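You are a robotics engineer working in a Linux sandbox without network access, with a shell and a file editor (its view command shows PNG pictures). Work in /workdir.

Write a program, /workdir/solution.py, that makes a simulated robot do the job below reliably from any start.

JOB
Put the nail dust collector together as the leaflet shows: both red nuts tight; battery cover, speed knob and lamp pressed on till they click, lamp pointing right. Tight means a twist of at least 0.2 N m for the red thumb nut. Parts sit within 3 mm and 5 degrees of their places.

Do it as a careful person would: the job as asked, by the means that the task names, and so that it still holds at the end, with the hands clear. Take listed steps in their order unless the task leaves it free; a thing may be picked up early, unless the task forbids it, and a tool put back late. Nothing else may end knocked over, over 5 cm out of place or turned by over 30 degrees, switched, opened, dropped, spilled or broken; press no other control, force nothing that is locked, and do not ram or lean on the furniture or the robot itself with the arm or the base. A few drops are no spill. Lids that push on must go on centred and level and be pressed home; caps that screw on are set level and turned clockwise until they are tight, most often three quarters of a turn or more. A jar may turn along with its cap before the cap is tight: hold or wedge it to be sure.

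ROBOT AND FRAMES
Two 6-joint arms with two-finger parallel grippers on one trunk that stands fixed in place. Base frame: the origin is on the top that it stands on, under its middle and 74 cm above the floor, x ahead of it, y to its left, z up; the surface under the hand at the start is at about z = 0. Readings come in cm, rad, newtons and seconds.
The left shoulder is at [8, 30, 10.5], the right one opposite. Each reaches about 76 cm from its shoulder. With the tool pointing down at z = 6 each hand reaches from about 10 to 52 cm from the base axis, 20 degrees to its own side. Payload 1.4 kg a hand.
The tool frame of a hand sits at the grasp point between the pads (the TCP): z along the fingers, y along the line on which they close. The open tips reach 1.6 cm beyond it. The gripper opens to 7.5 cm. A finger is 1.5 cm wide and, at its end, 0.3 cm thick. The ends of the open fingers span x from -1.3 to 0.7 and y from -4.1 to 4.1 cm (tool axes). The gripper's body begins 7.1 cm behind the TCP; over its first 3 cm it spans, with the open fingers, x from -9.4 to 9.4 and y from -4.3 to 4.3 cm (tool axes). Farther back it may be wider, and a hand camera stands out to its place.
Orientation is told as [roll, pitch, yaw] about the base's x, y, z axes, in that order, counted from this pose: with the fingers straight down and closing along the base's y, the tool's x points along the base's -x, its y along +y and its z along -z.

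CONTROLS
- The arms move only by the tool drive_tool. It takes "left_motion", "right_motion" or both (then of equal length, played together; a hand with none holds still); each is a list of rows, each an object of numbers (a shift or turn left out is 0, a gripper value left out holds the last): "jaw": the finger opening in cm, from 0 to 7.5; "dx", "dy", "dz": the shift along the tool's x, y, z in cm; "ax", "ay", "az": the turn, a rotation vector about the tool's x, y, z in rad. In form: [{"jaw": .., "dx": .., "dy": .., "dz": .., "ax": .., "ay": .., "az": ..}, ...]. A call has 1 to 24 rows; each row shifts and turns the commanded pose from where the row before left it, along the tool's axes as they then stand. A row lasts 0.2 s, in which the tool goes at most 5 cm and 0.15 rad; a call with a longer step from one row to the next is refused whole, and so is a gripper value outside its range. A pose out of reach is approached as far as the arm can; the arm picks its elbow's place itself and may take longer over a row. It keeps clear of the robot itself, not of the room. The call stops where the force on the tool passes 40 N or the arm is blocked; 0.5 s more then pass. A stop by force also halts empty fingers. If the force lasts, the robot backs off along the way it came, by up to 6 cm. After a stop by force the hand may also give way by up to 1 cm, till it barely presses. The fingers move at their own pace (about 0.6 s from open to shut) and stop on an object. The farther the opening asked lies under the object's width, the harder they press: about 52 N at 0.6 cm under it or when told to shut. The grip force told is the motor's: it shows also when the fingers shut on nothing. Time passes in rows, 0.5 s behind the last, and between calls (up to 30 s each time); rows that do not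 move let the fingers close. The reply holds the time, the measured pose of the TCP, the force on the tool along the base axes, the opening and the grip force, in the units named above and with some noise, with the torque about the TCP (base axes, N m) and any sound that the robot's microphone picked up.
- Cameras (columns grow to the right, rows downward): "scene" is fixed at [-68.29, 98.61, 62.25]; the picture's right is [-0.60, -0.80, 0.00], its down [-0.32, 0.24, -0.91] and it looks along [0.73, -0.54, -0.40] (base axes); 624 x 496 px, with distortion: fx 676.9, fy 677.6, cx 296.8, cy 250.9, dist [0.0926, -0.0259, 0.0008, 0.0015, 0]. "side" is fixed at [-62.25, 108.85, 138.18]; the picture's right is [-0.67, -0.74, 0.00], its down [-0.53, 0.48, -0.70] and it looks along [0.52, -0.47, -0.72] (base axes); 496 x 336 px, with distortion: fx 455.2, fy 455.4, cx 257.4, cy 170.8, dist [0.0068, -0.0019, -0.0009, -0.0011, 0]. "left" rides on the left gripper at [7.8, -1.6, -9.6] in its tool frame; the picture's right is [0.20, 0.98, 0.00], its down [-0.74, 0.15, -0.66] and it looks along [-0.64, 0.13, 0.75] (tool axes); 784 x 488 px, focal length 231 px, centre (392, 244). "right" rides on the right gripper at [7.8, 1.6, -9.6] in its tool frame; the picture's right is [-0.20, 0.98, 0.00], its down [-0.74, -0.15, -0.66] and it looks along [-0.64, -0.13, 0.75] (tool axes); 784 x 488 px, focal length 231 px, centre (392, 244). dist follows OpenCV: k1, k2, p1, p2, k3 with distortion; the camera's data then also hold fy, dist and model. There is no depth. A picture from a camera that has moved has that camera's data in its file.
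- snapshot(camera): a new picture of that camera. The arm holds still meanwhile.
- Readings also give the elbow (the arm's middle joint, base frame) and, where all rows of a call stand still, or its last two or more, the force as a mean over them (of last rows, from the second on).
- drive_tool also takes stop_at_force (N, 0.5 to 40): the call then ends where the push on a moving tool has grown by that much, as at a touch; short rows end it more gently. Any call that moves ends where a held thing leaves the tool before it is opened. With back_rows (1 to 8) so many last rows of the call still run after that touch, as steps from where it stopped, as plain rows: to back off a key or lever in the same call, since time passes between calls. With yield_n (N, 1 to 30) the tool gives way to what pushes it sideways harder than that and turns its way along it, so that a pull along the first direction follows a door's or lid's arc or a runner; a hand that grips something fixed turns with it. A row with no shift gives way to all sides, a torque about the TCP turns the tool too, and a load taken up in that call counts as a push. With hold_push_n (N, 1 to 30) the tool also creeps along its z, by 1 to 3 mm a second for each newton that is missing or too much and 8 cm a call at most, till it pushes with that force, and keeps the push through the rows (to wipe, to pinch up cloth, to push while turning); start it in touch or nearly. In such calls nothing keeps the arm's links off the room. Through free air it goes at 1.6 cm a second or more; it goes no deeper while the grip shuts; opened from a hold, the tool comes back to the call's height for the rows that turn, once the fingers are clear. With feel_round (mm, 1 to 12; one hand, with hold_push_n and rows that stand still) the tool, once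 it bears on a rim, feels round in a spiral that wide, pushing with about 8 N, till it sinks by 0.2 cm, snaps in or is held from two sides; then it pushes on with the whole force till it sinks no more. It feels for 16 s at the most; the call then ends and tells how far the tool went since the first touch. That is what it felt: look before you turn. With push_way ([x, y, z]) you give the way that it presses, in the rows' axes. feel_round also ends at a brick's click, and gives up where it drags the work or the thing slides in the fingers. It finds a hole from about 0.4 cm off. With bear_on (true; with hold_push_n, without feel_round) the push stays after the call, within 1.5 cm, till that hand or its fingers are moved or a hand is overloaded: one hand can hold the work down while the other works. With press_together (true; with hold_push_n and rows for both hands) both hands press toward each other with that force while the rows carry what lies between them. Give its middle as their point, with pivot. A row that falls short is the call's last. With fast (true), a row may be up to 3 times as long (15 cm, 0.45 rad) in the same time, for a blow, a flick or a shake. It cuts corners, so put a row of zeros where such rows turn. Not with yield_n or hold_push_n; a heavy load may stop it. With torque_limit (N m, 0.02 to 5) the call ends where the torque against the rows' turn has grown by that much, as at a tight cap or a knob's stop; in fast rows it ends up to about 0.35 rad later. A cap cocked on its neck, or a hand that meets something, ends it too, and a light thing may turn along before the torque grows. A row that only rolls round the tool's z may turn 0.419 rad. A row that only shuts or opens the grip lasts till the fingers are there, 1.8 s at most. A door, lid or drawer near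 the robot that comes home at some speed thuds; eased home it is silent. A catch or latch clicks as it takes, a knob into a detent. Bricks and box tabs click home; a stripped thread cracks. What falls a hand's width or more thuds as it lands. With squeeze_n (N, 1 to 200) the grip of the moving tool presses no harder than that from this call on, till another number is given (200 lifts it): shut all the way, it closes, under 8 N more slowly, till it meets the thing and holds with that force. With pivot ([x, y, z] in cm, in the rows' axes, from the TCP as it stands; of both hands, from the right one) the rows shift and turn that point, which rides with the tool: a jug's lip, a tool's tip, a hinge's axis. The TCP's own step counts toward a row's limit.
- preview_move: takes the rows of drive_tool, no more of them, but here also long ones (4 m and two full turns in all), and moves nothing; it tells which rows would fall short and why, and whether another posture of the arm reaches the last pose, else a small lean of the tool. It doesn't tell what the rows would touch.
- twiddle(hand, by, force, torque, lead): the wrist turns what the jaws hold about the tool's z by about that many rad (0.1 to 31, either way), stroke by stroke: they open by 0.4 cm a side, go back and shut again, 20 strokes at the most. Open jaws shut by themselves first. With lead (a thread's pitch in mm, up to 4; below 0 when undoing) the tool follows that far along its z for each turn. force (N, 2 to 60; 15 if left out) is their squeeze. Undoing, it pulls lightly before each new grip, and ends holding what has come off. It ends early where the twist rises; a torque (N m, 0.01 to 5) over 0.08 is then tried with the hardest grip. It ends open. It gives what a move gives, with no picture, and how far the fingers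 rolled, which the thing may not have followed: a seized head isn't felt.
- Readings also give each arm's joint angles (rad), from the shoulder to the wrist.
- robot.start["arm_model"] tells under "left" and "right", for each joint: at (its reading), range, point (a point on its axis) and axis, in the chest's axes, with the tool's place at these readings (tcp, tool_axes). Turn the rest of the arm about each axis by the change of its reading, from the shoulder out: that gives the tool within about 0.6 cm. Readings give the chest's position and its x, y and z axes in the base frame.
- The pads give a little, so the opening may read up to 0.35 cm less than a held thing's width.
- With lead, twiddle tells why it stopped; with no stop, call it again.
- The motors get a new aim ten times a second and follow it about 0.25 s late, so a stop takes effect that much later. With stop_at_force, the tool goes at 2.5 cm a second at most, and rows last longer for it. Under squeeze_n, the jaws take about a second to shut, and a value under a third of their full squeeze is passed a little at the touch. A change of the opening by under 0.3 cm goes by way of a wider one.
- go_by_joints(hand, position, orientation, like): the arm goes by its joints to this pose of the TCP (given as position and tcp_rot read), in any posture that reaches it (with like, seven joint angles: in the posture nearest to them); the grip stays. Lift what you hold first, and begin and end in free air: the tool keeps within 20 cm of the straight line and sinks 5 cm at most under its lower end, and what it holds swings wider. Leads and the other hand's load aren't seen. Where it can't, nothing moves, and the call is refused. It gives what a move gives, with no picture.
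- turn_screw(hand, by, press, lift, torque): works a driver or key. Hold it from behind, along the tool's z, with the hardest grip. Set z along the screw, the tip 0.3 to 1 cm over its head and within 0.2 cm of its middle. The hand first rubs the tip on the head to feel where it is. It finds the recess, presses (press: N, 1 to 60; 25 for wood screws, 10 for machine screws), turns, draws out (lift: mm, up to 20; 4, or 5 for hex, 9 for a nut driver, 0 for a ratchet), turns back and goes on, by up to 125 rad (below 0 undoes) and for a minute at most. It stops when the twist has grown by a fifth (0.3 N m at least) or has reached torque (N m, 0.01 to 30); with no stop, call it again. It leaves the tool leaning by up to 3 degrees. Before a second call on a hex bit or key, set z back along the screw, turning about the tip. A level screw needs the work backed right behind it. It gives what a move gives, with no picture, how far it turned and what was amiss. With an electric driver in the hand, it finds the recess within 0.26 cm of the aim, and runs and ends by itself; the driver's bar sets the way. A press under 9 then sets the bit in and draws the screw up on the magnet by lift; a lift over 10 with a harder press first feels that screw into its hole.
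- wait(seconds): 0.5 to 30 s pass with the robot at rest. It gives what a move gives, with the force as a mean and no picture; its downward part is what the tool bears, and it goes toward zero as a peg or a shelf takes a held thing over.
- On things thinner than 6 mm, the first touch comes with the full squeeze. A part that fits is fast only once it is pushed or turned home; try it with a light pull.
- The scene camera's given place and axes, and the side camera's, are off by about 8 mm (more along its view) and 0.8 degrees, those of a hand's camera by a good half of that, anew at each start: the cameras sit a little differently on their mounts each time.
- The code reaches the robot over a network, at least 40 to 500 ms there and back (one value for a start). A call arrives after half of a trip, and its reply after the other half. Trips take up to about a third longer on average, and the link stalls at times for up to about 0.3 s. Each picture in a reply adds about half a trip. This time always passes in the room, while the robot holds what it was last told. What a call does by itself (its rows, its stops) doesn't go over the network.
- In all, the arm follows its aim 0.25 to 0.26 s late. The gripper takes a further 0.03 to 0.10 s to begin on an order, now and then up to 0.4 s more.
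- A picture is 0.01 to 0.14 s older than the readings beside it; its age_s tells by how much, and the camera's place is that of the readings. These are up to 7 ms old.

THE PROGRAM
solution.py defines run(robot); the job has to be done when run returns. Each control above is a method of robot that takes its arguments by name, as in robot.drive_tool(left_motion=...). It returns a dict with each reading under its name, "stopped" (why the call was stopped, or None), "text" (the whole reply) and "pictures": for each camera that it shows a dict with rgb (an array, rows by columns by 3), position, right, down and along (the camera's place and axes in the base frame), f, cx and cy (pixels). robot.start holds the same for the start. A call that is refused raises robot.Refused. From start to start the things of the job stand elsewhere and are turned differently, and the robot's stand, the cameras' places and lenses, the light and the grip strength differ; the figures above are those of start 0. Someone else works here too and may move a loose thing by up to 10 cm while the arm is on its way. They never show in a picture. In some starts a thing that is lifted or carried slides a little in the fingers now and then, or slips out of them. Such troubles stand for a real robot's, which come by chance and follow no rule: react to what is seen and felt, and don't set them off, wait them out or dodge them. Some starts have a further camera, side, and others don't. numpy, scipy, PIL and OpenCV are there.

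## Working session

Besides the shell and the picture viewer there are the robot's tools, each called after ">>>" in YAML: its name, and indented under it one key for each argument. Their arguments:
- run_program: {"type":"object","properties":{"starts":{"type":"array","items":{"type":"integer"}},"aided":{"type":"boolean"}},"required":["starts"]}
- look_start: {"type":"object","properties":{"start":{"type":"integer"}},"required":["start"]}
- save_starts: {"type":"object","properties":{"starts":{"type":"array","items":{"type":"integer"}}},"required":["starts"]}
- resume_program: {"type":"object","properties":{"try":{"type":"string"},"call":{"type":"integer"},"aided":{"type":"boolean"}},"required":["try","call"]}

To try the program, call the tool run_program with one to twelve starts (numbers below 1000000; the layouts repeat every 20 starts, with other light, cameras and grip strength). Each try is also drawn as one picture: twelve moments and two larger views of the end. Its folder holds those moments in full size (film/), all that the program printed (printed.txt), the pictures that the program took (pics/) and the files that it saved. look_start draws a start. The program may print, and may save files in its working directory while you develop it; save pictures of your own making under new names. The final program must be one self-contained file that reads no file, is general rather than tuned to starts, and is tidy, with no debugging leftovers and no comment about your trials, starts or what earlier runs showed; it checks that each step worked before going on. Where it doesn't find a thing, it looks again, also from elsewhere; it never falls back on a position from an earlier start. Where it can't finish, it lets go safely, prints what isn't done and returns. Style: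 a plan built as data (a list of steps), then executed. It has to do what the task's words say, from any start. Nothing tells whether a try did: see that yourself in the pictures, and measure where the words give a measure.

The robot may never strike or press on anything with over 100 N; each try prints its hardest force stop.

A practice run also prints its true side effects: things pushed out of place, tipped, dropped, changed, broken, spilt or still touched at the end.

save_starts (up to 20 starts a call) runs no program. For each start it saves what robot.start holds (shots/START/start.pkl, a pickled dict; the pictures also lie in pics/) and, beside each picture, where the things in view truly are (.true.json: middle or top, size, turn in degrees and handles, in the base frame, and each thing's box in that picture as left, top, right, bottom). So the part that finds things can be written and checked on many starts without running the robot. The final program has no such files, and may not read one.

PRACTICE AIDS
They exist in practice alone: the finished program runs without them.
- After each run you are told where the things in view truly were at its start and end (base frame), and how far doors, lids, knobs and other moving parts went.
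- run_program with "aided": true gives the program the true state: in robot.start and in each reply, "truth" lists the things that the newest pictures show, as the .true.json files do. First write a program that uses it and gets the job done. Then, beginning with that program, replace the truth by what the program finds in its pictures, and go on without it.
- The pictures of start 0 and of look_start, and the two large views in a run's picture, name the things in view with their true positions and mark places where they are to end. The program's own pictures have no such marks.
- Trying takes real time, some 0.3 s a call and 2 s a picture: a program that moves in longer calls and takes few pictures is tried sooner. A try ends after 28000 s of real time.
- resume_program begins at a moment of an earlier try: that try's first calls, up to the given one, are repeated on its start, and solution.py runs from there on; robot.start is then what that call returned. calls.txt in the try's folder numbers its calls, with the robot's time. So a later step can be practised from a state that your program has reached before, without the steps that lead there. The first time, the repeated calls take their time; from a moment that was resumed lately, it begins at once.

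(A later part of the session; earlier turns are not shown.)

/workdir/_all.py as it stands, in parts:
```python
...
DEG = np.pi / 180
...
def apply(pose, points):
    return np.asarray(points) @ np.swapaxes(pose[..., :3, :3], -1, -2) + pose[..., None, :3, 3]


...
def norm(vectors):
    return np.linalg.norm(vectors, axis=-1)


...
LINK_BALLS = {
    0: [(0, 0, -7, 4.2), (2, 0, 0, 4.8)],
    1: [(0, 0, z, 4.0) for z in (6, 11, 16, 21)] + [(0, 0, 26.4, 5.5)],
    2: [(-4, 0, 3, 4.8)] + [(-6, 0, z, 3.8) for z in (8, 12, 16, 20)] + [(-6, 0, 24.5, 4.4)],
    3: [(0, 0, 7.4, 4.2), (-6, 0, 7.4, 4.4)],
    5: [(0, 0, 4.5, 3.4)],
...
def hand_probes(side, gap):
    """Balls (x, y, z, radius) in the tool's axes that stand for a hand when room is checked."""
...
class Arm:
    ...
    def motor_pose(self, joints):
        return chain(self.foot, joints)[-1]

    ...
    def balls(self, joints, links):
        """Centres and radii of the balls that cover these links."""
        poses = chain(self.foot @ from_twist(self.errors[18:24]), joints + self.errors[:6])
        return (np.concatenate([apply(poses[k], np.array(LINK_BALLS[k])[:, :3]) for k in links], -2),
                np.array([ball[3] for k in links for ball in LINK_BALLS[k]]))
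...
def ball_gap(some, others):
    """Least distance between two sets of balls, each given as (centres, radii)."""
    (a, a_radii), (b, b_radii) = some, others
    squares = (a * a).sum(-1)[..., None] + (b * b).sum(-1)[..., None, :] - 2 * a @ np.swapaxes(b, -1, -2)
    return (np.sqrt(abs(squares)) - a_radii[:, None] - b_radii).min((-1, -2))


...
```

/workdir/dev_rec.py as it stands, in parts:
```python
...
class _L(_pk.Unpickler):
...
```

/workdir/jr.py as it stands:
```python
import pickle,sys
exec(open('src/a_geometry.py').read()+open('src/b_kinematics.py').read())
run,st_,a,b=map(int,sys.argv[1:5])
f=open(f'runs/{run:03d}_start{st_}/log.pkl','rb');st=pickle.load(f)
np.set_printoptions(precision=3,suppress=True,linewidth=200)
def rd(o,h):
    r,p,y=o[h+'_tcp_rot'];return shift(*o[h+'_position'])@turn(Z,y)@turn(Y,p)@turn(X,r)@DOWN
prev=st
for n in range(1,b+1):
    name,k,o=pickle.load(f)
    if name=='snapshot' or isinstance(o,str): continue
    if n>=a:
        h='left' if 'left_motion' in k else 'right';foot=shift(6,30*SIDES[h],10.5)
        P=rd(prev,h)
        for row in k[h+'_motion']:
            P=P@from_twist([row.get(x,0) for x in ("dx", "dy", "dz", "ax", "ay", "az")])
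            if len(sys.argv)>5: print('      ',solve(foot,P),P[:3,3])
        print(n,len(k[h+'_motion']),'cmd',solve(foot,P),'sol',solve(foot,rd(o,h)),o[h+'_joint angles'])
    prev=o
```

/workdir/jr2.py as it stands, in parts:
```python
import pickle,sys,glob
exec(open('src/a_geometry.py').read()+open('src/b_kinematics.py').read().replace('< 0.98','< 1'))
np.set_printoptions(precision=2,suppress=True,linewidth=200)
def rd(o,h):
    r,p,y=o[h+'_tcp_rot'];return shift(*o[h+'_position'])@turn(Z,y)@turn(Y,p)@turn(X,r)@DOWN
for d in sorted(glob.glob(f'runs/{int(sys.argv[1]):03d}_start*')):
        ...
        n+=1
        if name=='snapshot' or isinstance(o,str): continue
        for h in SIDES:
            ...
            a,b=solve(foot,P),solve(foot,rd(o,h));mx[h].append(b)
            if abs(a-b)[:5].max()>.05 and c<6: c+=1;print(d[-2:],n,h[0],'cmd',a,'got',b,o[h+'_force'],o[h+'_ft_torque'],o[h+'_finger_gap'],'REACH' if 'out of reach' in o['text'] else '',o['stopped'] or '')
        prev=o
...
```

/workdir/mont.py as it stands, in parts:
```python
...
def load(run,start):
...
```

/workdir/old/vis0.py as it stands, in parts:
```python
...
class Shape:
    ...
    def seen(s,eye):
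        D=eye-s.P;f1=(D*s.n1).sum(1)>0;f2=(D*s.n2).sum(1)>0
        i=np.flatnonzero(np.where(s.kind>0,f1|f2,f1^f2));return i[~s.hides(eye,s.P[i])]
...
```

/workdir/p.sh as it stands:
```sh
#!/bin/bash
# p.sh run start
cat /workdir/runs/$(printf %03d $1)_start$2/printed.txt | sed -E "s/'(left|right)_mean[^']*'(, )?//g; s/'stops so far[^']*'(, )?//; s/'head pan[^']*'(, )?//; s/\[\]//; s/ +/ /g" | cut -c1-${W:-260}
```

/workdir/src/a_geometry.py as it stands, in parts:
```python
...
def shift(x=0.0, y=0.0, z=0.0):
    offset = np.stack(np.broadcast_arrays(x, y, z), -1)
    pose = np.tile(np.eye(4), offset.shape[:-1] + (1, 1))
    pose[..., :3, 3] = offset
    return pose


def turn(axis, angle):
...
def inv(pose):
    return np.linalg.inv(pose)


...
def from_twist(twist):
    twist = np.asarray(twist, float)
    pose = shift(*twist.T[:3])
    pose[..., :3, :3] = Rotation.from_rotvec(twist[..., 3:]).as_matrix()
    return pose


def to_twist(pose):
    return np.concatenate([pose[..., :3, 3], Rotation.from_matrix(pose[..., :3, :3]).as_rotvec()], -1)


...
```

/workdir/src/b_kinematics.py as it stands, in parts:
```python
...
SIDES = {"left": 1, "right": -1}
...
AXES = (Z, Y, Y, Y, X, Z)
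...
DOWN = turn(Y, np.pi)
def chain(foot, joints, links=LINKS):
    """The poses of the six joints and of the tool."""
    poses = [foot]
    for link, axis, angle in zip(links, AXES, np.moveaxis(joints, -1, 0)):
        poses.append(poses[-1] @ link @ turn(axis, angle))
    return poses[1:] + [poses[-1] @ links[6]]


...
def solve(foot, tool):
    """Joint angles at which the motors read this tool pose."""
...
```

```bash
cd /workdir && cat > jr3.py <<'E'
import pickle,sys,glob
exec(open('src/a_geometry.py').read()+open('src/b_kinematics.py').read().replace('< 0.98','< 1'))
np.set_printoptions(precision=2,suppress=True,linewidth=200,sign=' ',floatmode='fixed')
def rd(o,h):
    r,p,y=o[h+'_tcp_rot'];return shift(*o[h+'_position'])@turn(Z,y)@turn(Y,p)@turn(X,r)@DOWN
run,st_,a,b=map(int,sys.argv[1:5])
f=open(f'runs/{run:03d}_start{st_}/log.pkl','rb');pickle.load(f)
for n in range(1,b+1):
    name,k,o=pickle.load(f)
    if name=='snapshot' or isinstance(o,str) or n<a: continue
    h='left' if 'left_motion' in k else 'right';foot=shift(6,30*SIDES[h],10.5)
    q=solve(foot,rd(o,h));*P,T=chain(foot,q);F=np.array(o[h+'_force']);M=np.array(o[h+'_ft_torque'])
    tau=np.array([(np.cross(T[:3,3]-p[:3,3],F)/100+M)@p[:3,ax] for p,ax in zip(P,AXES)])
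    print(n,h[0],q,'tau',tau,'elbow',P[2][:3,3],'wrist',P[3][:3,3])
E
python jr3.py 28 43 418 470
```

```text
418 l [-1.01  0.16  1.78  1.09  0.02  0.61] tau [-0.06 -0.07 -0.58 -0.47 -0.05  0.01] elbow [  9.35  24.64  36.54] wrist [ 22.62   3.46  33.16]
419 l [-1.01  0.16  1.78  1.09  0.02  0.61] tau [-0.21  0.02  0.08  0.05  0.11 -0.05] elbow [  9.33  24.66  36.55] wrist [ 22.56   3.44  33.23]
420 l [-1.02  0.16  1.70  1.18  0.02  0.60] tau [ 0.00  0.60  0.87  0.24  0.08  0.00] elbow [  9.25  24.74  36.57] wrist [ 22.49   3.30  35.31]
422 l [ 0.25  0.69  0.82  1.40 -0.01 -1.26] tau [-0.48  1.64  2.27  1.53 -0.11  0.39] elbow [ 24.16  34.67  30.90] wrist [ 47.46  40.65  38.49]
423 l [ 0.53  0.87  0.51  1.28 -0.02 -1.67] tau [-0.72  1.70  1.14  0.23  0.04  0.25] elbow [ 25.14  41.21  27.52] wrist [ 44.88  52.77  38.14]
424 l [ 0.53  0.87  0.52  1.28 -0.02 -1.67] tau [ 0.14  2.26  1.93  1.00 -0.24  0.40] elbow [ 25.11  41.21  27.55] wrist [ 44.95  52.84  37.91]
426 l [ 0.57  0.82  0.66  1.37 -0.03 -1.71] tau [-0.12 -0.42 -1.19 -1.64  0.04 -0.15] elbow [ 24.01  41.44  28.47] wrist [ 44.19  54.25  36.53]
428 l [ 0.60  0.66  1.35  1.23 -0.04 -1.75] tau [-0.31 -0.37 -1.04 -0.80  0.17 -0.12] elbow [ 20.97  40.16  31.43] wrist [ 41.45  54.07  26.63]
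430 l [ 0.61  0.74  1.17  1.17 -0.02 -1.76] tau [-0.44 -0.48 -1.02 -0.81  0.19 -0.17] elbow [ 22.34  41.34  29.92] wrist [ 42.94  55.64  27.21]
431 l [ 0.61  0.75  1.17  1.13 -0.02 -1.75] tau [-0.63  0.96  2.36  1.91  0.04  0.38] elbow [ 22.46  41.41  29.79] wrist [ 43.08  55.69  27.12]
432 l [ 0.61  0.77  1.14  1.14 -0.02 -1.75] tau [-0.57 -0.02  1.41  1.52  0.19  0.33] elbow [ 22.72  41.59  29.49] wrist [ 43.34  55.88  26.95]
433 l [ 0.61  0.77  1.15  1.14 -0.02 -1.75] tau [-0.51 -0.83  0.12  0.60  0.17  0.14] elbow [ 22.65  41.62  29.52] wrist [ 43.23  55.98  26.98]
434 l [ 0.61  0.77  1.14  1.12 -0.02 -1.75] tau [-0.28 -0.18  0.23  0.39  0.14  0.10] elbow [ 22.69  41.64  29.49] wrist [ 43.27  56.00  26.94]
435 l [ 0.60  0.77  1.10  1.17 -0.03 -1.75] tau [-0.09 -0.00  0.00  0.00  0.06 -0.02] elbow [ 22.75  41.56  29.48] wrist [ 43.48  55.87  28.08]
436 l [ 0.60  0.77  1.10  1.18 -0.03 -1.75] tau [ 0.38 -0.16  0.04  0.13 -0.12  0.01] elbow [ 22.73  41.56  29.50] wrist [ 43.46  55.87  28.16]
437 l [ 0.15  0.56  0.68  1.41 -0.40  0.66] tau [ 0.36 -1.16 -1.14 -0.88 -0.20 -0.08] elbow [ 21.82  32.38  32.89] wrist [ 42.79  35.55  46.54]
438 l [-0.00  0.31  1.16  1.36 -0.52  1.51] tau [-0.97 -0.75 -2.01 -1.46 -0.26  0.34] elbow [ 16.11  30.00  35.62] wrist [ 39.90  29.99  44.02]
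440 l [ 0.34 -0.08  1.58  1.32 -0.01  0.02] tau [-0.15 -0.28 -1.63 -1.27  0.03 -0.02] elbow [  5.89  29.96  36.82] wrist [ 28.50  38.06  44.52]
442 l [ 0.69  0.31  1.13  1.37 -0.01  0.01] tau [-0.01  0.39  0.64  0.40  0.01  0.04] elbow [ 13.80  36.39  35.63] wrist [ 31.99  51.30  44.75]
444 l [ 1.04  0.32  1.13  1.37  0.51 -1.50] tau [ 0.29 -0.47 -0.91 -0.59  0.16 -0.10] elbow [ 11.22  38.80  35.58] wrist [ 23.24  59.10  44.50]
446 l [ 0.70  0.85  0.59  1.35  0.10 -1.70] tau [-0.15  0.72  0.16 -0.56 -0.10  0.17] elbow [ 22.75  44.15  27.82] wrist [ 40.75  59.36  36.79]
447 l [ 0.70  0.87  0.59  1.34  0.10 -1.69] tau [-0.26  0.43  0.82  0.85 -0.00  0.20] elbow [ 22.86  44.28  27.62] wrist [ 40.94  59.58  36.31]
449 l [ 0.60  0.73  1.17  1.14 -0.02 -1.75] tau [ 0.53 -0.29 -0.64 -0.49 -0.15 -0.08] elbow [ 22.09  41.09  30.23] wrist [ 42.77  55.35  27.95]
451 l [ 0.60  0.87  0.94  1.24 -0.02 -1.76] tau [-0.65  0.76  2.57  2.54  0.13  0.44] elbow [ 24.31  42.44  27.57] wrist [ 45.17  56.61  27.56]
453 l [ 0.60  1.00  0.72  1.32 -0.02 -1.76] tau [-0.30  1.98  3.30  3.04 -0.05  0.58] elbow [ 26.08  43.65  24.66] wrist [ 46.87  57.78  26.78]
454 l [ 0.60  1.00  0.74  1.31 -0.02 -1.76] tau [ 0.30 -0.65  0.15  0.66 -0.07  0.21] elbow [ 26.01  43.64  24.76] wrist [ 46.79  57.81  26.66]
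455 l [ 0.60  1.01  0.72  1.31 -0.02 -1.76] tau [-0.60  1.27  2.18  2.05  0.06  0.39] elbow [ 26.03  43.76  24.63] wrist [ 46.75  58.00  26.70]
456 l [ 0.60  1.00  0.73  1.30 -0.02 -1.76] tau [-0.05 -1.36 -1.39 -0.89  0.09 -0.16] elbow [ 26.01  43.77  24.65] wrist [ 46.72  58.02  26.68]
457 l [ 0.60  1.01  0.64  1.33 -0.02 -1.77] tau [-0.33  1.88  3.32  3.23 -0.05  0.61] elbow [ 26.11  43.72  24.56] wrist [ 46.69  57.77  28.51]
458 l [ 0.60  1.02  0.63  1.32 -0.02 -1.77] tau [-0.44 -0.01  0.00  0.01  0.10  0.01] elbow [ 26.19  43.77  24.41] wrist [ 46.75  57.79  28.51]
459 l [ 0.21  0.54  0.98  1.36 -0.34  0.23] tau [ 0.30  0.45  0.23 -0.08  0.04 -0.06] elbow [ 21.15  33.28  33.18] wrist [ 44.73  38.38  40.58]
460 l [-0.03  0.26  1.24  1.33 -0.55  1.46] tau [-0.35 -0.14 -0.67 -0.51  0.01  0.15] elbow [ 14.73  29.72  36.03] wrist [ 38.73  28.96  43.78]
462 l [ 0.34  0.28  1.16  1.34 -0.00  0.00] tau [-0.39 -0.24 -1.45 -1.35  0.11  0.01] elbow [ 14.84  33.10  35.85] wrist [ 37.09  40.91  44.81]
464 l [ 0.34  0.30  1.15  1.36 -0.52  1.49] tau [ 1.06  0.47  1.54  1.17  0.10 -0.30] elbow [ 15.19  33.25  35.74] wrist [ 37.43  41.12  44.67]
466 l [ 0.69  0.30  1.15  1.36 -0.00  0.01] tau [-0.18 -0.41 -0.81 -0.58  0.05 -0.02] elbow [ 13.58  36.28  35.71] wrist [ 31.80  51.37  44.47]
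468 l [ 0.55  0.80  0.66  1.25 -0.09 -0.20] tau [ 0.09  1.51  2.31  2.14 -0.02  0.09] elbow [ 23.85  40.96  28.89] wrist [ 44.04  53.35  37.54]
469 l [ 0.55  0.81  0.64  1.25 -0.08 -0.20] tau [ 0.21  0.49  0.97  1.01 -0.06  0.07] elbow [ 23.96  41.03  28.75] wrist [ 44.03  53.37  37.75]
```

View /workdir/runs/028_start43/film.png

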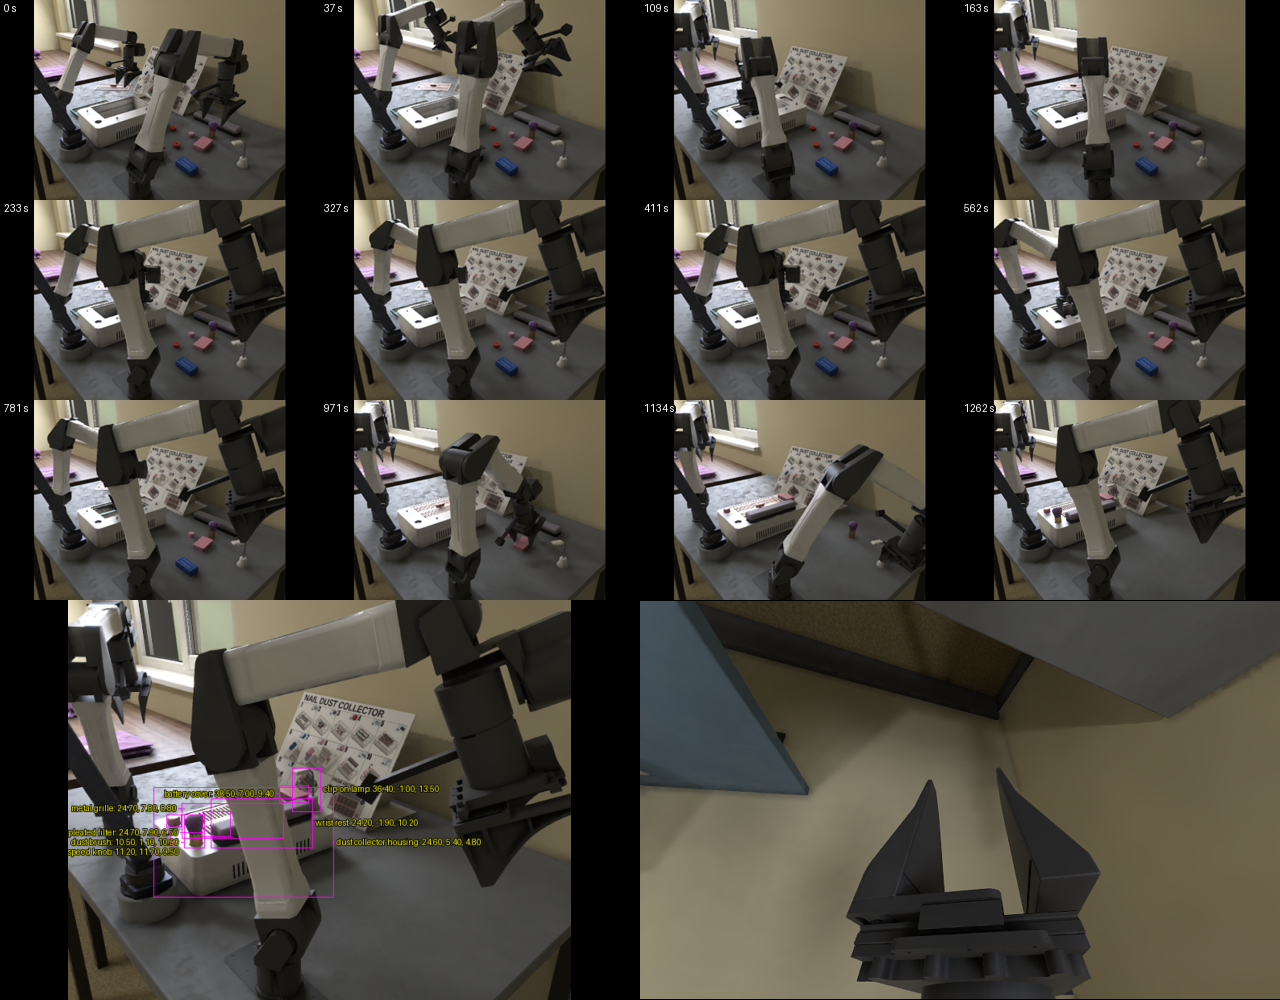

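```bash
cd /workdir && cat dev.py | head -30 && cat > st.py <<'E'
import glob,pickle,sys,os
_src=''.join(open(f).read() for f in sorted(glob.glob('/workdir/src/*.py')))+open('/workdir/dev_rec.py').read()
open('/workdir/_st.py','w').write(_src)
exec(compile(_src,'/workdir/_st.py','exec'))
def state(run,start,name):
    l=_L(open(f'/workdir/runs/{run:03d}_start{start}/{name}.pkl','rb'));l.robot=None;return l.load()
E
python - <<'E'
exec(open('/workdir/st.py').read())
for s in (40,41,42,43,44,45,46,47,48,49,51,52):
    j=state(28,s,'s2');print(s,[a.errors[:6]/DEG for a in j.arms])
E
python jr3.py 28 43 1 800 | awk '$2=="l"' | tr -d '[]' | awk '$6>1.40{print $1,$3,$4,$5,$6,$7,$8}'
```

```text
import glob,pickle,time,sys,os,json
os.environ.setdefault('OPENBLAS_NUM_THREADS','1')
_src=''.join(open(f).read() for f in sorted(glob.glob('/workdir/src/*.py')))
open('/workdir/_all.py','w').write(_src)
from _all import *
import _all as A
from mont import mont
np.set_printoptions(precision=2,suppress=True,linewidth=190,floatmode='fixed',sign=' ')
def loadlog(run,start): return pickle.load(open(f'/workdir/runs/{run:03d}_start{start}/log.pkl','rb'))
KEY={'housing':'housing','unit':'fan','filter':'filter','grille':'grille','pack':'battery','brush':'brush','rest':'rest','nut':'nut','cover':'cover','knob':'knob','lamp':'lamp','leaflet':'leaflet'}
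def truths(items):
    out={}
    for t in items:
        k=KEY.get(t['name'].split()[-1])
        if k: out[(k,tuple(t['centre']))]=shift(*t['centre'][:2],t['foot_top_z'][0])@turn(Z,t['yaw']*DEG)@shift(-1.65*(k=='lamp'))
    return [(k[0],v) for k,v in out.items()]
def draw(view,items,k=1,hide=True,gamma=.8):
    im=cv2.resize((255*(view.rgb[:,:,::-1]/255.)**gamma).astype(np.uint8),None,fx=k,fy=k,interpolation=cv2.INTER_CUBIC)
    for n,(sh,P) in enumerate(items):
        T=inv(view.camera)@P;i=sh.facing(inv(T)[:3,3]);p=apply(T,sh.points[i])
        if hide and len(p): p=p[~view.hides(p,items[:n]+items[n+1:])]
        for u in view.project(p): cv2.circle(im,(int((u[0]+.5)*k),int((u[1]+.5)*k)),int(k>2),(0,255,0),-1)
    return im[::-1,::-1].copy()
40 [array([ 0.32,  0.48,  0.31, -0.23,  0.59, -2.07]), array([-0.24,  0.60,  0.09, -1.66, -0.84, -0.77])]
41 [array([ 0.09,  0.24,  0.02, -1.23,  0.24, -1.49]), array([ 0.07,  0.75,  0.23,  1.47, -0.53, -0.58])]
42 [array([ 0.24,  0.42, -0.09,  0.40, -0.20, -3.11]), array([-0.27,  0.52, -0.35, -0.94, -2.35, -0.74])]
43 [array([ 0.42,  0.74,  0.51,  4.68,  0.52,  0.32]), array([ 0.32,  0.36, -0.29, -2.50, -0.61,  0.42])]
44 [array([ 0.76,  0.48, -0.02, -3.07,  1.36,  0.69]), array([-0.06,  0.35, -0.13,  0.89, -1.18,  0.50])]
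45 [array([-0.09,  0.36, -0.04,  1.73,  1.23, -2.14]), array([-0.00,  0.19,  0.04, -1.99,  2.00, -1.02])]
46 [array([-0.20,  0.44,  0.05,  1.17, -2.75,  0.08]), array([ 0.35,  0.75,  0.06,  0.30,  0.60, -1.24])]
47 [array([ 0.44,  0.24, -0.22, -1.12,  1.30, -6.09]), array([ 0.55,  0.36,  0.07,  0.19,  1.29, -0.01])]
48 [array([-0.30,  0.43,  0.12, -0.57, -0.96,  2.85]), array([ 0.10,  0.39, -0.16, -0.12,  0.86,  3.25])]
49 [array([-0.29,  0.29, -0.48,  0.35, -0.42, -4.29]), array([-0.01,  0.59,  0.27,  4.01, -0.72,  4.92])]
51 [array([-0.32,  0.40,  0.07,  3.31,  0.67,  0.83]), array([ 0.36,  0.51, -0.06,  1.26,  1.74, -3.00])]
52 [array([-0.52,  0.27, -0.00,  0.01, -2.18,  0.16]), array([-0.32,  0.17, -0.26, -2.03, -0.96, -1.83])]
2 -0.00 0.10 1.31 1.43 0.00 -0.00
5 -1.09 -0.19 1.69 1.48 0.01 -0.00
8 -1.29 -0.26 1.57 1.45 -0.54 1.56
11 -0.65 -0.25 1.55 1.45 -0.55 1.57
14 -0.01 -0.26 1.56 1.45 -0.55 1.57
17 0.64 -0.27 1.57 1.44 -0.56 1.58
20 1.29 -0.26 1.55 1.45 -0.56 1.57
23 1.11 -0.20 1.70 1.49 -0.01 0.01
26 1.39 0.26 1.02 1.43 0.54 -1.57
29 0.80 0.26 1.03 1.42 0.54 -1.57
32 0.20 0.26 1.05 1.41 0.54 -1.58
35 -0.39 0.27 1.04 1.42 0.55 -1.57
38 -1.00 0.28 1.03 1.42 0.55 -1.58
41 0.99 -0.23 1.54 1.43 -0.00 -0.00
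260 0.99 -0.23 1.54 1.44 -0.01 -0.00
383 -0.41 -0.41 2.04 1.42 0.00 1.10
384 -0.41 -0.41 2.04 1.42 0.00 1.10
437 0.15 0.56 0.68 1.41 -0.40 0.66
499 1.00 -0.23 1.56 1.42 0.03 0.01
618 -1.40 -0.45 1.84 1.42 -0.01 -0.00
620 -1.07 -0.45 1.85 1.42 -0.01 -0.01
622 1.00 -0.25 1.56 1.42 0.00 0.00Traceback (most recent call last):
  File "/workdir/jr3.py", line 9, in <module>
    name,k,o=pickle.load(f)
             ~~~~~~~~~~~^^^
EOFError: Ran out of input
```

```bash
cd /workdir && cat > jr4.py <<'E'
import pickle,sys,glob
from scipy.optimize import least_squares
exec(open('src/a_geometry.py').read()+open('src/b_kinematics.py').read().replace('< 0.98','< 1'))
np.set_printoptions(precision=2,suppress=True,linewidth=200,sign=' ',floatmode='fixed')
def rd(o,h):
    r,p,y=o[h+'_tcp_rot'];return shift(*o[h+'_position'])@turn(Z,y)@turn(Y,p)@turn(X,r)@DOWN
for s in sys.argv[2:]:
  for h in SIDES:
    f=open(f'runs/{int(sys.argv[1]):03d}_start{s}/log.pkl','rb');st=pickle.load(f);D=np.eye(4);L=[];n=0
    while True:
        try: name,k,o=pickle.load(f)
        except EOFError: break
        n+=1
        if name=='snapshot' or isinstance(o,str) or h+'_motion' not in k: continue
        for row in k[h+'_motion']: D=D@from_twist([row.get(x,0) for x in ("dx", "dy", "dz", "ax", "ay", "az")])
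        L.append((n,D,rd(o,h),len(k[h+'_motion'])))
    P0=rd(st,h)
    print(s,h,P0[:3,3])
    for n,D,M,r in L[:14:3]+[l for l in L[14:] if l[3]>3][::6]:
        print('  ',n,r,to_twist(M@inv(D)@inv(P0))[3:]/DEG,(M-P0@D)[:3,3])
E
python jr4.py 28 49
```

```text
49 left [ 39.67  29.67  11.30]
   1 5 [ 0.19  0.74 -0.07] [ 0.01 -0.08 -0.39]
   8 16 [ 0.17  0.61  0.16] [ 0.02  0.09 -0.16]
   17 8 [ 0.27  0.23 -0.23] [ 0.11 -0.07  0.12]
   26 17 [-0.11  0.37 -0.36] [ 0.01 -0.22  0.05]
   35 10 [ 0.07  0.24  0.01] [ 0.06  0.03  0.05]
   41 21 [-0.14 -0.24 -0.15] [ 0.29 -0.05  0.22]
   85 7 [-0.16 -0.03  0.16] [ 0.08 -0.10  0.35]
   104 4 [-0.31 -0.05 -0.18] [ 0.02 -0.13  0.38]
   118 23 [-0.18 -0.14  0.49] [ 0.11 -0.04  0.25]
   131 23 [-0.21 -0.17  0.39] [ 0.06 -0.05  0.15]
   146 24 [ 0.00 -0.38  0.26] [ 0.10  0.00  0.23]
   160 23 [ 0.15 -0.32  0.32] [ 0.05  0.00  0.27]
   178 4 [ 0.46  0.08 -0.25] [-0.14  0.13 -0.11]
   343 14 [ 0.30  0.33 -0.22] [-0.21  0.22  0.08]
   351 4 [ 0.32 -0.04 -0.36] [-0.18 -0.11  0.09]
   366 9 [ 0.08  0.77  0.01] [-0.03 -0.25 -0.11]
   381 4 [ 0.94  0.90 -0.51] [-0.33 -0.03 -0.04]
49 right [ 39.80 -29.68  12.19]
   1 5 [-0.14  0.80  0.04] [ 0.08  0.02 -0.26]
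   8 16 [ 0.36  0.58  0.22] [ 0.05  0.17 -0.37]
   17 8 [ 0.12  0.10 -0.31] [ 0.29  0.09  0.10]
   26 17 [-0.15  0.38 -0.31] [ 0.12 -0.19  0.01]
   35 10 [-0.24  0.17  0.17] [-0.01 -0.01  0.12]
   41 21 [-0.10  0.49 -0.27] [-0.16 -0.07  0.12]
   55 11 [-0.17  0.48 -0.16] [ 0.03  0.12 -0.06]
   62 4 [ 0.33  0.09 -0.06] [ 0.05  0.14  0.54]
   189 4 [-0.05 -0.19 -0.11] [-0.03 -0.08  0.32]
   201 4 [ 0.08 -0.21  0.07] [ 0.06 -0.09  0.73]
   218 14 [-0.25  0.11 -0.67] [ 0.01 -0.03  0.01]
   233 14 [-0.22  0.15 -0.09] [-0.12  0.05  0.17]
   246 14 [-0.23  0.28 -0.25] [ 0.01  0.08  0.11]
   259 14 [-0.20  0.17 -0.58] [-0.16 -0.08  0.09]
   272 14 [-0.27  0.18 -0.28] [-0.17 -0.13  0.15]
   286 14 [-0.19  0.09 -0.13] [-0.29 -0.03  0.18]
   302 14 [-0.16  0.24 -0.51] [-0.31 -0.15  0.22]
   316 14 [ 0.02  0.27 -0.39] [-0.40 -0.26  0.20]
   392 14 [ 0.46 -0.17 -0.28] [-0.24 -0.35  0.50]
   409 4 [-0.18 -0.04 -0.49] [-0.29 -0.18  0.17]
   420 19 [ 0.09  0.42  0.05] [-0.33 -0.25  0.23]
   435 4 [-0.38  0.58  0.12] [-0.25 -0.28  0.27]
   446 17 [ 0.05  0.60  0.29] [-0.33 -0.36  0.10]
   463 4 [-0.21  0.20 -0.41] [-0.28 -0.43  0.18]
   470 4 [-0.08 -0.03 -0.42] [-0.21 -0.43  0.50]
   488 4 [ 0.23  0.69  0.04] [-0.58 -0.24 -0.46]
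   498 4 [-0.09 -0.18 -0.59] [-0.13 -0.45  0.37]
   510 6 [-0.38 -0.05  0.10] [-0.48 -0.42  0.49]
   523 4 [-0.40  0.40 -0.33] [-0.24 -0.38  0.21]
   541 5 [-0.26 -0.22  0.15] [-0.22 -0.35  0.62]
   553 4 [-0.40  0.36 -0.17] [-0.16 -0.42  0.02]
```

```bash
cd /workdir && for x in "40 407" "41 470" "47 410" "51 212"; do set -- $x; echo "--- $1"; W=230 bash p.sh 28 $1 | grep -B3 -A14 "^ #$2 " | grep -v "^ look" | grep -E "#$(($2-2)) |#$2 |#$(($2-3)) |FOUND|JUDGE|PICK"; done; grep -l "left the tool" runs/*/printed.txt
```

```text
--- 40
 #404 t734.7 l [ 19.13 57.15 3.39] F [0.5, 0.9, 0.1] [0.01, 0.02, -0.04] g 1.12 52.1 {'squeeze_n': 200} 
 #405 t736.0 l [ 19.18 56.97 5.07] F [-0.1, -0.1, -1.8] [0.02, 0.03, 0.02] g 1.12 51.9 
 #407 t738.3 l [ 23.98 51.63 15.77] F [2.8, 3.2, 2.0] [-0.02, -0.03, 0.04] g 0.0 40.2 stopped in row 7 (left hand): the held thing left the tool; the commanded pose is now the measured one ['stopped in row 7 (left hand): the held 
 > filter FOUND [ 0.69 0.46 0.52 0.02] [ 20.13 56.54 0.00] T[ 28.59 15.54] z-5.20 yaw125 tilt0
 > filter JUDGE [ 28.43 15.15 -5.17 -0.02 0.04 -55.44] -5.14 False T[ 28.59 15.54] z-5.20 yaw125 tilt0
 > filter PICK left 0 0 1.0 T[ 28.59 15.54] z-5.20 yaw125 tilt0
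--- 41
 #467 t1017.4 l [16.19 -3.16 3.27] F [-0.5, 1.8, 0.8] [-0.1, -0.04, -0.05] g 3.57 52.2 {'squeeze_n': 200} 
 #468 t1019.1 l [16.25 -2.98 4.77] F [-1.0, 0.8, -3.2] [-0.04, -0.01, -0.01] g 3.57 52.2 
 #470 t1022.5 l [24.49 -0.25 15.20] F [-2.6, -3.0, 1.3] [0.14, -0.19, -0.03] g 0.0 39.6 stopped in row 7 (left hand): the held thing left the tool; the commanded pose is now the measured one ['stopped in row 7 (left hand): the hel
 > battery FOUND [ 0.38 0.37 0.38 0.01] [15.58 -2.55 0.00] T[ 38.53 -21.62] z-7.52 yaw87 tilt0
 > battery JUDGE [ 38.05 -21.49 -7.46 -0.01 0.01 86.05] -7.46 False T[ 38.53 -21.62] z-7.52 yaw87 tilt0
 > battery PICK left 0 0 3.6 T[ 38.53 -21.62] z-7.52 yaw87 tilt0
--- 47
 #407 t814.3 l [ 8.59 46.80 3.06] F [-1.4, -2.1, -0.4] [-0.01, -0.02, 0.0] g 4.9 56.0 {'squeeze_n': 200} 
 #408 t815.7 l [ 8.60 46.56 4.74] F [0.4, -0.9, -3.4] [0.04, 0.02, 0.01] g 4.9 55.7 
 #410 t818.1 l [ 8.44 47.28 10.91] F [0.6, 1.5, 1.1] [-0.03, -0.01, -0.01] g 0.0 41.6 stopped in row 6 (left hand): the held thing left the tool; the commanded pose is now the measured one ['stopped in row 6 (left hand): the held 
 > filter FOUND [ 0.75 0.71 0.66 0.09] [ 7.57 45.81 0.00] T[-20.95 -23.29] z-5.20 yaw155 tilt0
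 > filter JUDGE [-20.67 -23.14 -5.15 -0.03 -0.01 -24.49] -5.15 False T[-20.95 -23.29] z-5.20 yaw155 tilt0
--- 51
 #210 t414.8 l [34.12 -1.94 6.11] F [3.3, -1.9, 0.4] [0.04, 0.07, -0.05] g 3.44 0.0 
 #212 t420.0 l [33.70 -3.99 6.36] F [-2.6, 2.5, 0.4] [-0.02, 0.05, -0.06] g 0.0 12.4 stopped in row 16 (left hand): the held thing left the tool; the commanded pose is now the measured one ['stopped in row 16 (left hand): the held
runs/028_start40/printed.txt
runs/028_start41/printed.txt
runs/028_start47/printed.txt
runs/028_start51/printed.txt
```

```bash
cd /workdir && W=420 bash p.sh 28 47 | awk '/STEP 6/,/STEP 7/' | grep -E "PICK|#42[5-9]|#43[0-3]|place filter" | cut -c1-330; python jr.py 28 47 404 408;python jr.py 28 47 424 432; grep -h -o "row [0-9]*: [^;]*;" runs/*/printed.txt | sed 's/row [0-9]*: //' | sort | uniq -c
```

```text
=== STEP 6 place filter cpu 88
 > filter PICK left 0 0 4.86 T[-23.08 -22.03] z-5.20 yaw157 tilt0
place filter: stopped in row 6 (left hand): the held thing left the tool; the commanded pose is now the measured one
 > filter PICK left 0 0 4.86 T[-20.95 -23.29] z-5.20 yaw155 tilt0
 look #425 nudge [ 0.02 0.02 0.01 0.04 0.05 0.00] filter 0.74/0.83/2204
 #426 t862.1 l [ 7.41 44.74 6.39] F [0.6, -0.1, 0.8] [-0.06, 0.0, -0.02] g 6.69 0.1 ["left hand out of reach, approached as far as the arm can: row 5 (row 5: the arm would meet the robot's body; short by 0.6 cm and 0.0 rad)"]
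 look #427 nudge [ 0.04 0.02 0.02 -0.01 -0.00 -0.00] filter 0.79/0.81/2928
 #428 t863.4 l [ 7.42 44.74 6.40] F [0.7, 0.0, -0.8] [-0.04, 0.01, -0.03] g 6.69 0.1 ["left hand out of reach, approached as far as the arm can: row 1 (row 1: the arm would meet the robot's body; short by 0.6 cm and 0.0 rad)"]
 look #429 nudge [ 0.03 0.02 0.02 0.03 -0.00 0.01] filter 0.80/0.82/2925
 #430 t864.7 l [ 7.42 44.73 6.39] F [0.5, -1.1, 0.9] [-0.02, 0.01, -0.04] g 6.69 0.1 ["left hand out of reach, approached as far as the arm can: row 1 (row 1: the arm would meet the robot's body; short by 2.6 cm and 0.0 rad)"]
 #431 t865.5 l [ 7.42 44.73 6.39] F [0.6, 0.0, 0.7] [-0.02, -0.01, -0.02] g 6.69 0.1 ["left hand out of reach, approached as far as the arm can: row 1 (row 1: the arm would meet the robot's body; short by 2.6 cm and 0.0 rad)"]
 #432 t866.4 l [ 7.42 44.73 6.39] F [0.1, -0.4, 0.3] [0.01, 0.01, -0.03] g 6.69 0.1 ["left hand out of reach, approached as far as the arm can: row 1 (row 1: the arm would meet the robot's body; short by 2.5 cm and 0.0 rad)"]
 #433 t867.2 l [ 7.42 44.73 6.39] F [1.0, -0.4, 0.6] [-0.01, 0.05, -0.06] g 6.69 0.1 ["left hand out of reach, approached as far as the arm can: row 1 (row 1: the arm would meet the robot's body; short by 2.6 cm and 0.0 rad)"]
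place filter: the filter is not where it should be
 > filter PICK left 0 0 4.86 T[-20.95 -23.29] z-5.20 yaw155 tilt0
place filter: the filter is not where it should be
404 1 cmd [ 1.599 -0.232  2.402  0.993 -0.04  -1.01 ] sol [ 1.604 -0.237  2.407  0.992 -0.038 -1.009] [-1.604, -0.237, 0.0, 2.409, 0.991, 1.609, 1.011]
405 1 cmd [ 1.599 -0.233  2.404  0.991 -0.04  -1.011] sol [ 1.598 -0.224  2.405  0.99  -0.041 -1.009] [-1.597, -0.225, 0.0, 2.407, 0.99, 1.613, 1.009]
406 1 cmd [ 1.597 -0.229  2.403  0.991 -0.041 -1.011] sol [ 1.597 -0.231  2.407  0.986 -0.042 -1.01 ] [-1.597, -0.23, 0.0, 2.407, 0.988, 1.613, 1.009]
407 1 cmd [ 1.597 -0.231  2.407  0.986 -0.042 -1.01 ] sol [ 1.599 -0.229  2.406  0.985 -0.04  -1.01 ] [-1.599, -0.229, 0.0, 2.407, 0.986, 1.611, 1.011]
408 4 cmd [ 1.607 -0.26   2.349  1.079 -0.038 -1.004] sol [ 1.599 -0.254  2.355  1.07  -0.04  -1.012] [-1.599, -0.255, 0.0, 2.354, 1.072, 1.611, 1.011]
424 1 cmd [ 1.613 -0.338  2.046  1.428 -0.032 -0.841] sol [ 1.611 -0.34   2.046  1.429 -0.037 -0.853] [-1.611, -0.34, 0.0, 2.047, 1.428, 1.607, 0.852]
426 6 cmd [ 1.659 -0.337  2.388  1.115 -0.041 -0.921] sol [ 1.666 -0.352  2.354  1.157 -0.04  -0.909] [-1.667, -0.353, 0.0, 2.354, 1.157, 1.611, 0.909]
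428 4 cmd [ 1.673 -0.324  2.445  1.033 -0.039 -0.904] sol [ 1.665 -0.352  2.354  1.157 -0.04  -0.909] [-1.667, -0.353, 0.0, 2.354, 1.157, 1.611, 0.909]
430 1 cmd [ 1.669 -0.322  2.439  1.038 -0.041 -0.912] sol [ 1.666 -0.353  2.355  1.157 -0.04  -0.911] [-1.667, -0.353, 0.0, 2.354, 1.157, 1.611, 0.909]
431 1 cmd [ 1.669 -0.322  2.439  1.038 -0.041 -0.912] sol [ 1.666 -0.353  2.355  1.157 -0.04  -0.911] [-1.667, -0.353, 0.0, 2.354, 1.157, 1.611, 0.909]
432 1 cmd [ 1.667 -0.322  2.439  1.038 -0.041 -0.912] sol [ 1.666 -0.353  2.355  1.157 -0.04  -0.911] [-1.667, -0.353, 0.0, 2.354, 1.157, 1.611, 0.909]
      4 joint 4 at its end (1 is at the shoulder);
      3 the arm can't take that pose from this posture;
     37 the arm would meet the other arm;
     12 the arm would meet the robot's body;
```

```bash
cd /workdir && W=300 bash p.sh 28 47 | awk '/STEP 8/,/STEP 9/' | cut -c1-250 | head -50
```

```text
=== STEP 8 place battery cpu 114
STATE s8 call 495
 > battery PICK left 39 11 6.92 T[ 67.42 -12.69] z-7.52 yaw-165 tilt0
 #496 t995.7 l [ 20.98 -25.51 14.89] F [1.8, -5.1, 1.4] [0.02, 0.04, 0.04] g 2.05 0.1 
 #497 t996.9 l [ 21.02 -25.47 14.35] F [1.9, -5.6, 2.8] [0.06, 0.02, 0.02] g 7.5 0.2 
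 look #498 nudge [ 0.19 0.03 -0.02 0.06 0.08 0.08] battery 0.93/0.95/327| rest 0.76/0.88/295| lamp 0.83/0.83/531
 #499 t1000.0 l [ 17.49 -28.16 6.18] F [0.5, -3.9, 0.6] [0.02, 0.01, 0.03] g 7.5 0.1 
 look #500 nudge [ 0.01 -0.01 0.01 -0.01 0.06 -0.00] battery 0.87/0.66/368
 #501 t1001.6 l [ 17.46 -28.28 5.41] F [1.4, -1.6, 0.5] [-0.02, 0.0, 0.05] g 7.5 0.1 ['left hand out of reach, approached as far as the arm can: row 3 (row 3: the arm would meet the other arm; short by 0.6 cm and 0.0 rad)']
 look #502 nudge [-0.02 -0.01 -0.01 -0.01 0.05 0.01] battery 0.86/0.46/372
 #503 t1002.8 l [ 17.46 -28.28 5.40] F [0.3, -1.7, 1.3] [0.02, 0.03, 0.0] g 7.5 0.1 ['left hand out of reach, approached as far as the arm can: row 1 (row 1: the arm would meet the other arm; short by 1.1 cm and 0.0 rad)']
 #504 t1003.7 l [ 17.46 -28.28 5.40] F [0.7, -2.5, 0.3] [0.03, 0.01, 0.03] g 7.5 0.1 ['left hand out of reach, approached as far as the arm can: row 1 (row 1: the arm would meet the other arm; short by 1.0 cm and 0.0 rad)']
 #505 t1004.6 l [ 17.44 -28.25 5.07] F [1.2, -1.9, 0.0] [0.03, 0.03, 0.01] g 7.5 0.0 ['left hand out of reach, approached as far as the arm can: row 1 (row 1: the arm would meet the other arm; short by 0.9 cm and 0.0 rad)']
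 #506 t1005.4 l [ 17.45 -28.25 5.06] F [0.5, -0.8, 0.2] [-0.01, 0.0, 0.01] g 7.5 0.1 ['left hand out of reach, approached as far as the arm can: row 1 (row 1: the arm would meet the other arm; short by 0.9 cm and 0.0 rad)']
 #507 t1006.8 l [ 17.48 -28.24 5.05] F [1.0, -2.2, 1.3] [0.04, -0.01, 0.02] g 0.0 41.4 {'squeeze_n': 200} 
 #508 t1008.2 l [ 17.10 -28.17 6.34] F [-2.0, 7.2, -1.6] [-0.08, -0.02, -0.02] g 0.0 41.0 
place battery: the battery is not where it should be
 #509 t1009.3 l [ 17.13 -28.18 6.45] F [-0.3, 2.8, -0.8] [-0.02, -0.01, -0.04] g 0.99 0.1 
 #510 t1014.8 l [11.84 -6.83 20.02] F [1.3, -1.8, 2.6] [0.07, 0.03, -0.02] g 0.99 0.1 
 look #511 nudge [ 0.00 0.00 -0.01 0.07 -0.05 0.00] housing 0.99/0.50/7| cover 0.90/0.95/166| battery 0.78/0.84/97[ 0.60 0.18 -1.00 -2.67 0.75 0.70]| brush 0.75/0.93/269| rest 0.90/0.94/460| knob 0.74/0.86/110| lamp 0.89/0.90/169
 #512 t1019.1 l [ 14.61 -10.43 25.58] F [0.9, -2.4, 2.3] [0.0, -0.06, -0.01] g 0.99 0.0 
 look #513 nudge [ 0.14 0.03 0.07 -0.11 0.13 0.36] housing 0.97/0.50/7| filter 0.88/0.50/117| battery 0.87/0.85/145[-0.60 -0.15 -0.35 -1.21 0.11 3.27]| rest 0.82/0.87/82| lamp 0.91/0.84/141
 #514 t1023.2 l [23.84 -2.27 20.25] F [-2.0, 4.3, -3.7] [-0.09, 0.03, -0.04] g 0.99 0.1 
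 look #515 nudge [ 0.01 -0.00 -0.09 0.05 0.17 -0.02] housing 0.95/0.98/788| cover 0.76/0.95/168| battery 0.89/0.83/167[-0.08 -0.07 -0.16 -1.60 0.07 0.77]| brush 0.68/0.87/178| rest 0.90/0.84/267| knob 0.80/0.69/86| lamp 0.91/0.88/168
 #516 t1028.3 l [ 18.62 49.97 24.83] F [2.2, 0.5, 1.0] [0.03, -0.02, 0.06] g 0.99 0.0 
 #517 t1031.0 r [ 23.18 -30.11 20.46] F [1.4, -1.3, 0.9] [0.02, 0.01, 0.04] g 7.5 0.0 
 look #518 nudge [-0.04 -0.10 -0.01 -0.02 0.07 0.16] housing 0.90/0.87/168| cover 0.88/0.83/154| battery 0.89/0.35/39[ 0.05 0.01 0.05 -0.50 0.60 0.63]| brush 0.70/0.58/203| rest 0.88/0.74/164| knob 0.83/0.68/96| lamp 0.80/0.67/266
 > battery FOUND [ 0.65 0.50 0.16 0.66] [ 16.30 -28.38 0.31] T[ 67.64 -13.49] z-7.52 yaw-165 tilt0
 > battery JUDGE [ 67.26 -12.98 -7.35 -0.46 -1.19 15.84] -7.29 False T[ 67.64 -13.49] z-7.52 yaw-165 tilt0
place battery: the battery or its seat is out of reach
place battery: the battery or its seat is out of reach
=== FAILED 8
STATE fail8 call 518
 #519 t1037.9 r [ 18.68 -49.44 24.39] F [0.3, 1.9, -4.9] [0.0, 0.04, -0.04] g 7.5 0.0 
=== STEP 9 press on battery cover cpu 124
```

```bash
cd /workdir && python - <<'E'
exec(open('/workdir/st.py').read())
import json
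def stream(run,s):
    f=open(f'runs/{run:03d}_start{s}/log.pkl','rb');L=[]
    while True:
        try:L.append(pickle.load(f))
        except EOFError: return L
print([ (t['centre'],t['yaw']) for f in glob.glob('shots/7/pics/*.true.json') for t in (lambda j: j if isinstance(j,list) else j.get('things',j))(json.load(open(f))) if 'pack' in t['name']])
for s in (40,41,42,43,44,45,46,47,48,49,51,52):
    L=stream(28,s);last={}
    for n,o in enumerate([L[0]]+[l[2] for l in L[1:]]):
        if isinstance(o,str): continue
        for t in o.get('truth') or []:
            if 'nut' in t['name']: continue
            c=np.array(t['centre'])
            if t['name'] in last:
                c0,n0=last[t['name']]
                d=min(norm(np.array(o[h+'_position'])-c) for h in SIDES)
                if norm(c-c0)>1.5 and abs(c[2]-c0[2])<.1 and d>12: print(s,t['name'],n0,n,c0,c)
            last[t['name']]=c,n
    # blocked postures
    j=state(28,s,'s2');seen=set()
    for n,l in enumerate(L[1:],1):
        o=l[2]
        if isinstance(o,str) or 'would meet' not in o['text']: continue
        for a in j.arms:
            w=o[a.hand+'_joint angles'];a.joints=np.array([-w[0],w[1],w[3],w[4],np.pi/2-w[5],-w[6]])
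        a=j.arms['left_motion' not in l[1]];b=j.arms['left_motion' in l[1]]
        key=tuple(a.joints.round(1))
        if key in seen: continue
        seen.add(key)
        for x in j.arms: x.errors=np.zeros(60)
        G=np.array([[ball_gap(a.balls(a.joints,[k]),b.balls(b.joints,[m])) for m in LINK_BALLS] for k in LINK_BALLS]);k,m=np.unravel_index(G.argmin(),G.shape)
        P=hand_probes(SIDES[a.hand],o[a.hand+'_finger_gap']);H=(apply(a.motor_pose(a.joints),P[:,:3]),P[:,3])
        print('  blocked',s,n,a.hand,'body' if 'body' in o['text'] else 'arm',f'balls {G.min():.1f}',list(LINK_BALLS)[k],list(LINK_BALLS)[m],f'hand-other {ball_gap(H,b.balls(b.joints,LINK_BALLS)):.1f} hand-own {ball_gap(H,a.balls(a.joints,(0,1))):.1f} balls6-own {ball_gap(a.balls(a.joints,[6]),a.balls(a.joints,(0,1))):.1f}')
E
```

```text
[([16.7, -28.7, 1.2], 104.0), ([16.7, -28.7, 1.2], 104.0), ([16.7, -28.7, 1.2], 104.0), ([16.7, -28.7, 1.2], 104.0)]Traceback (most recent call last):
  File "<stdin>", line 18, in <module>
  File "<stdin>", line 18, in <genexpr>
KeyError: 'left_position'
```

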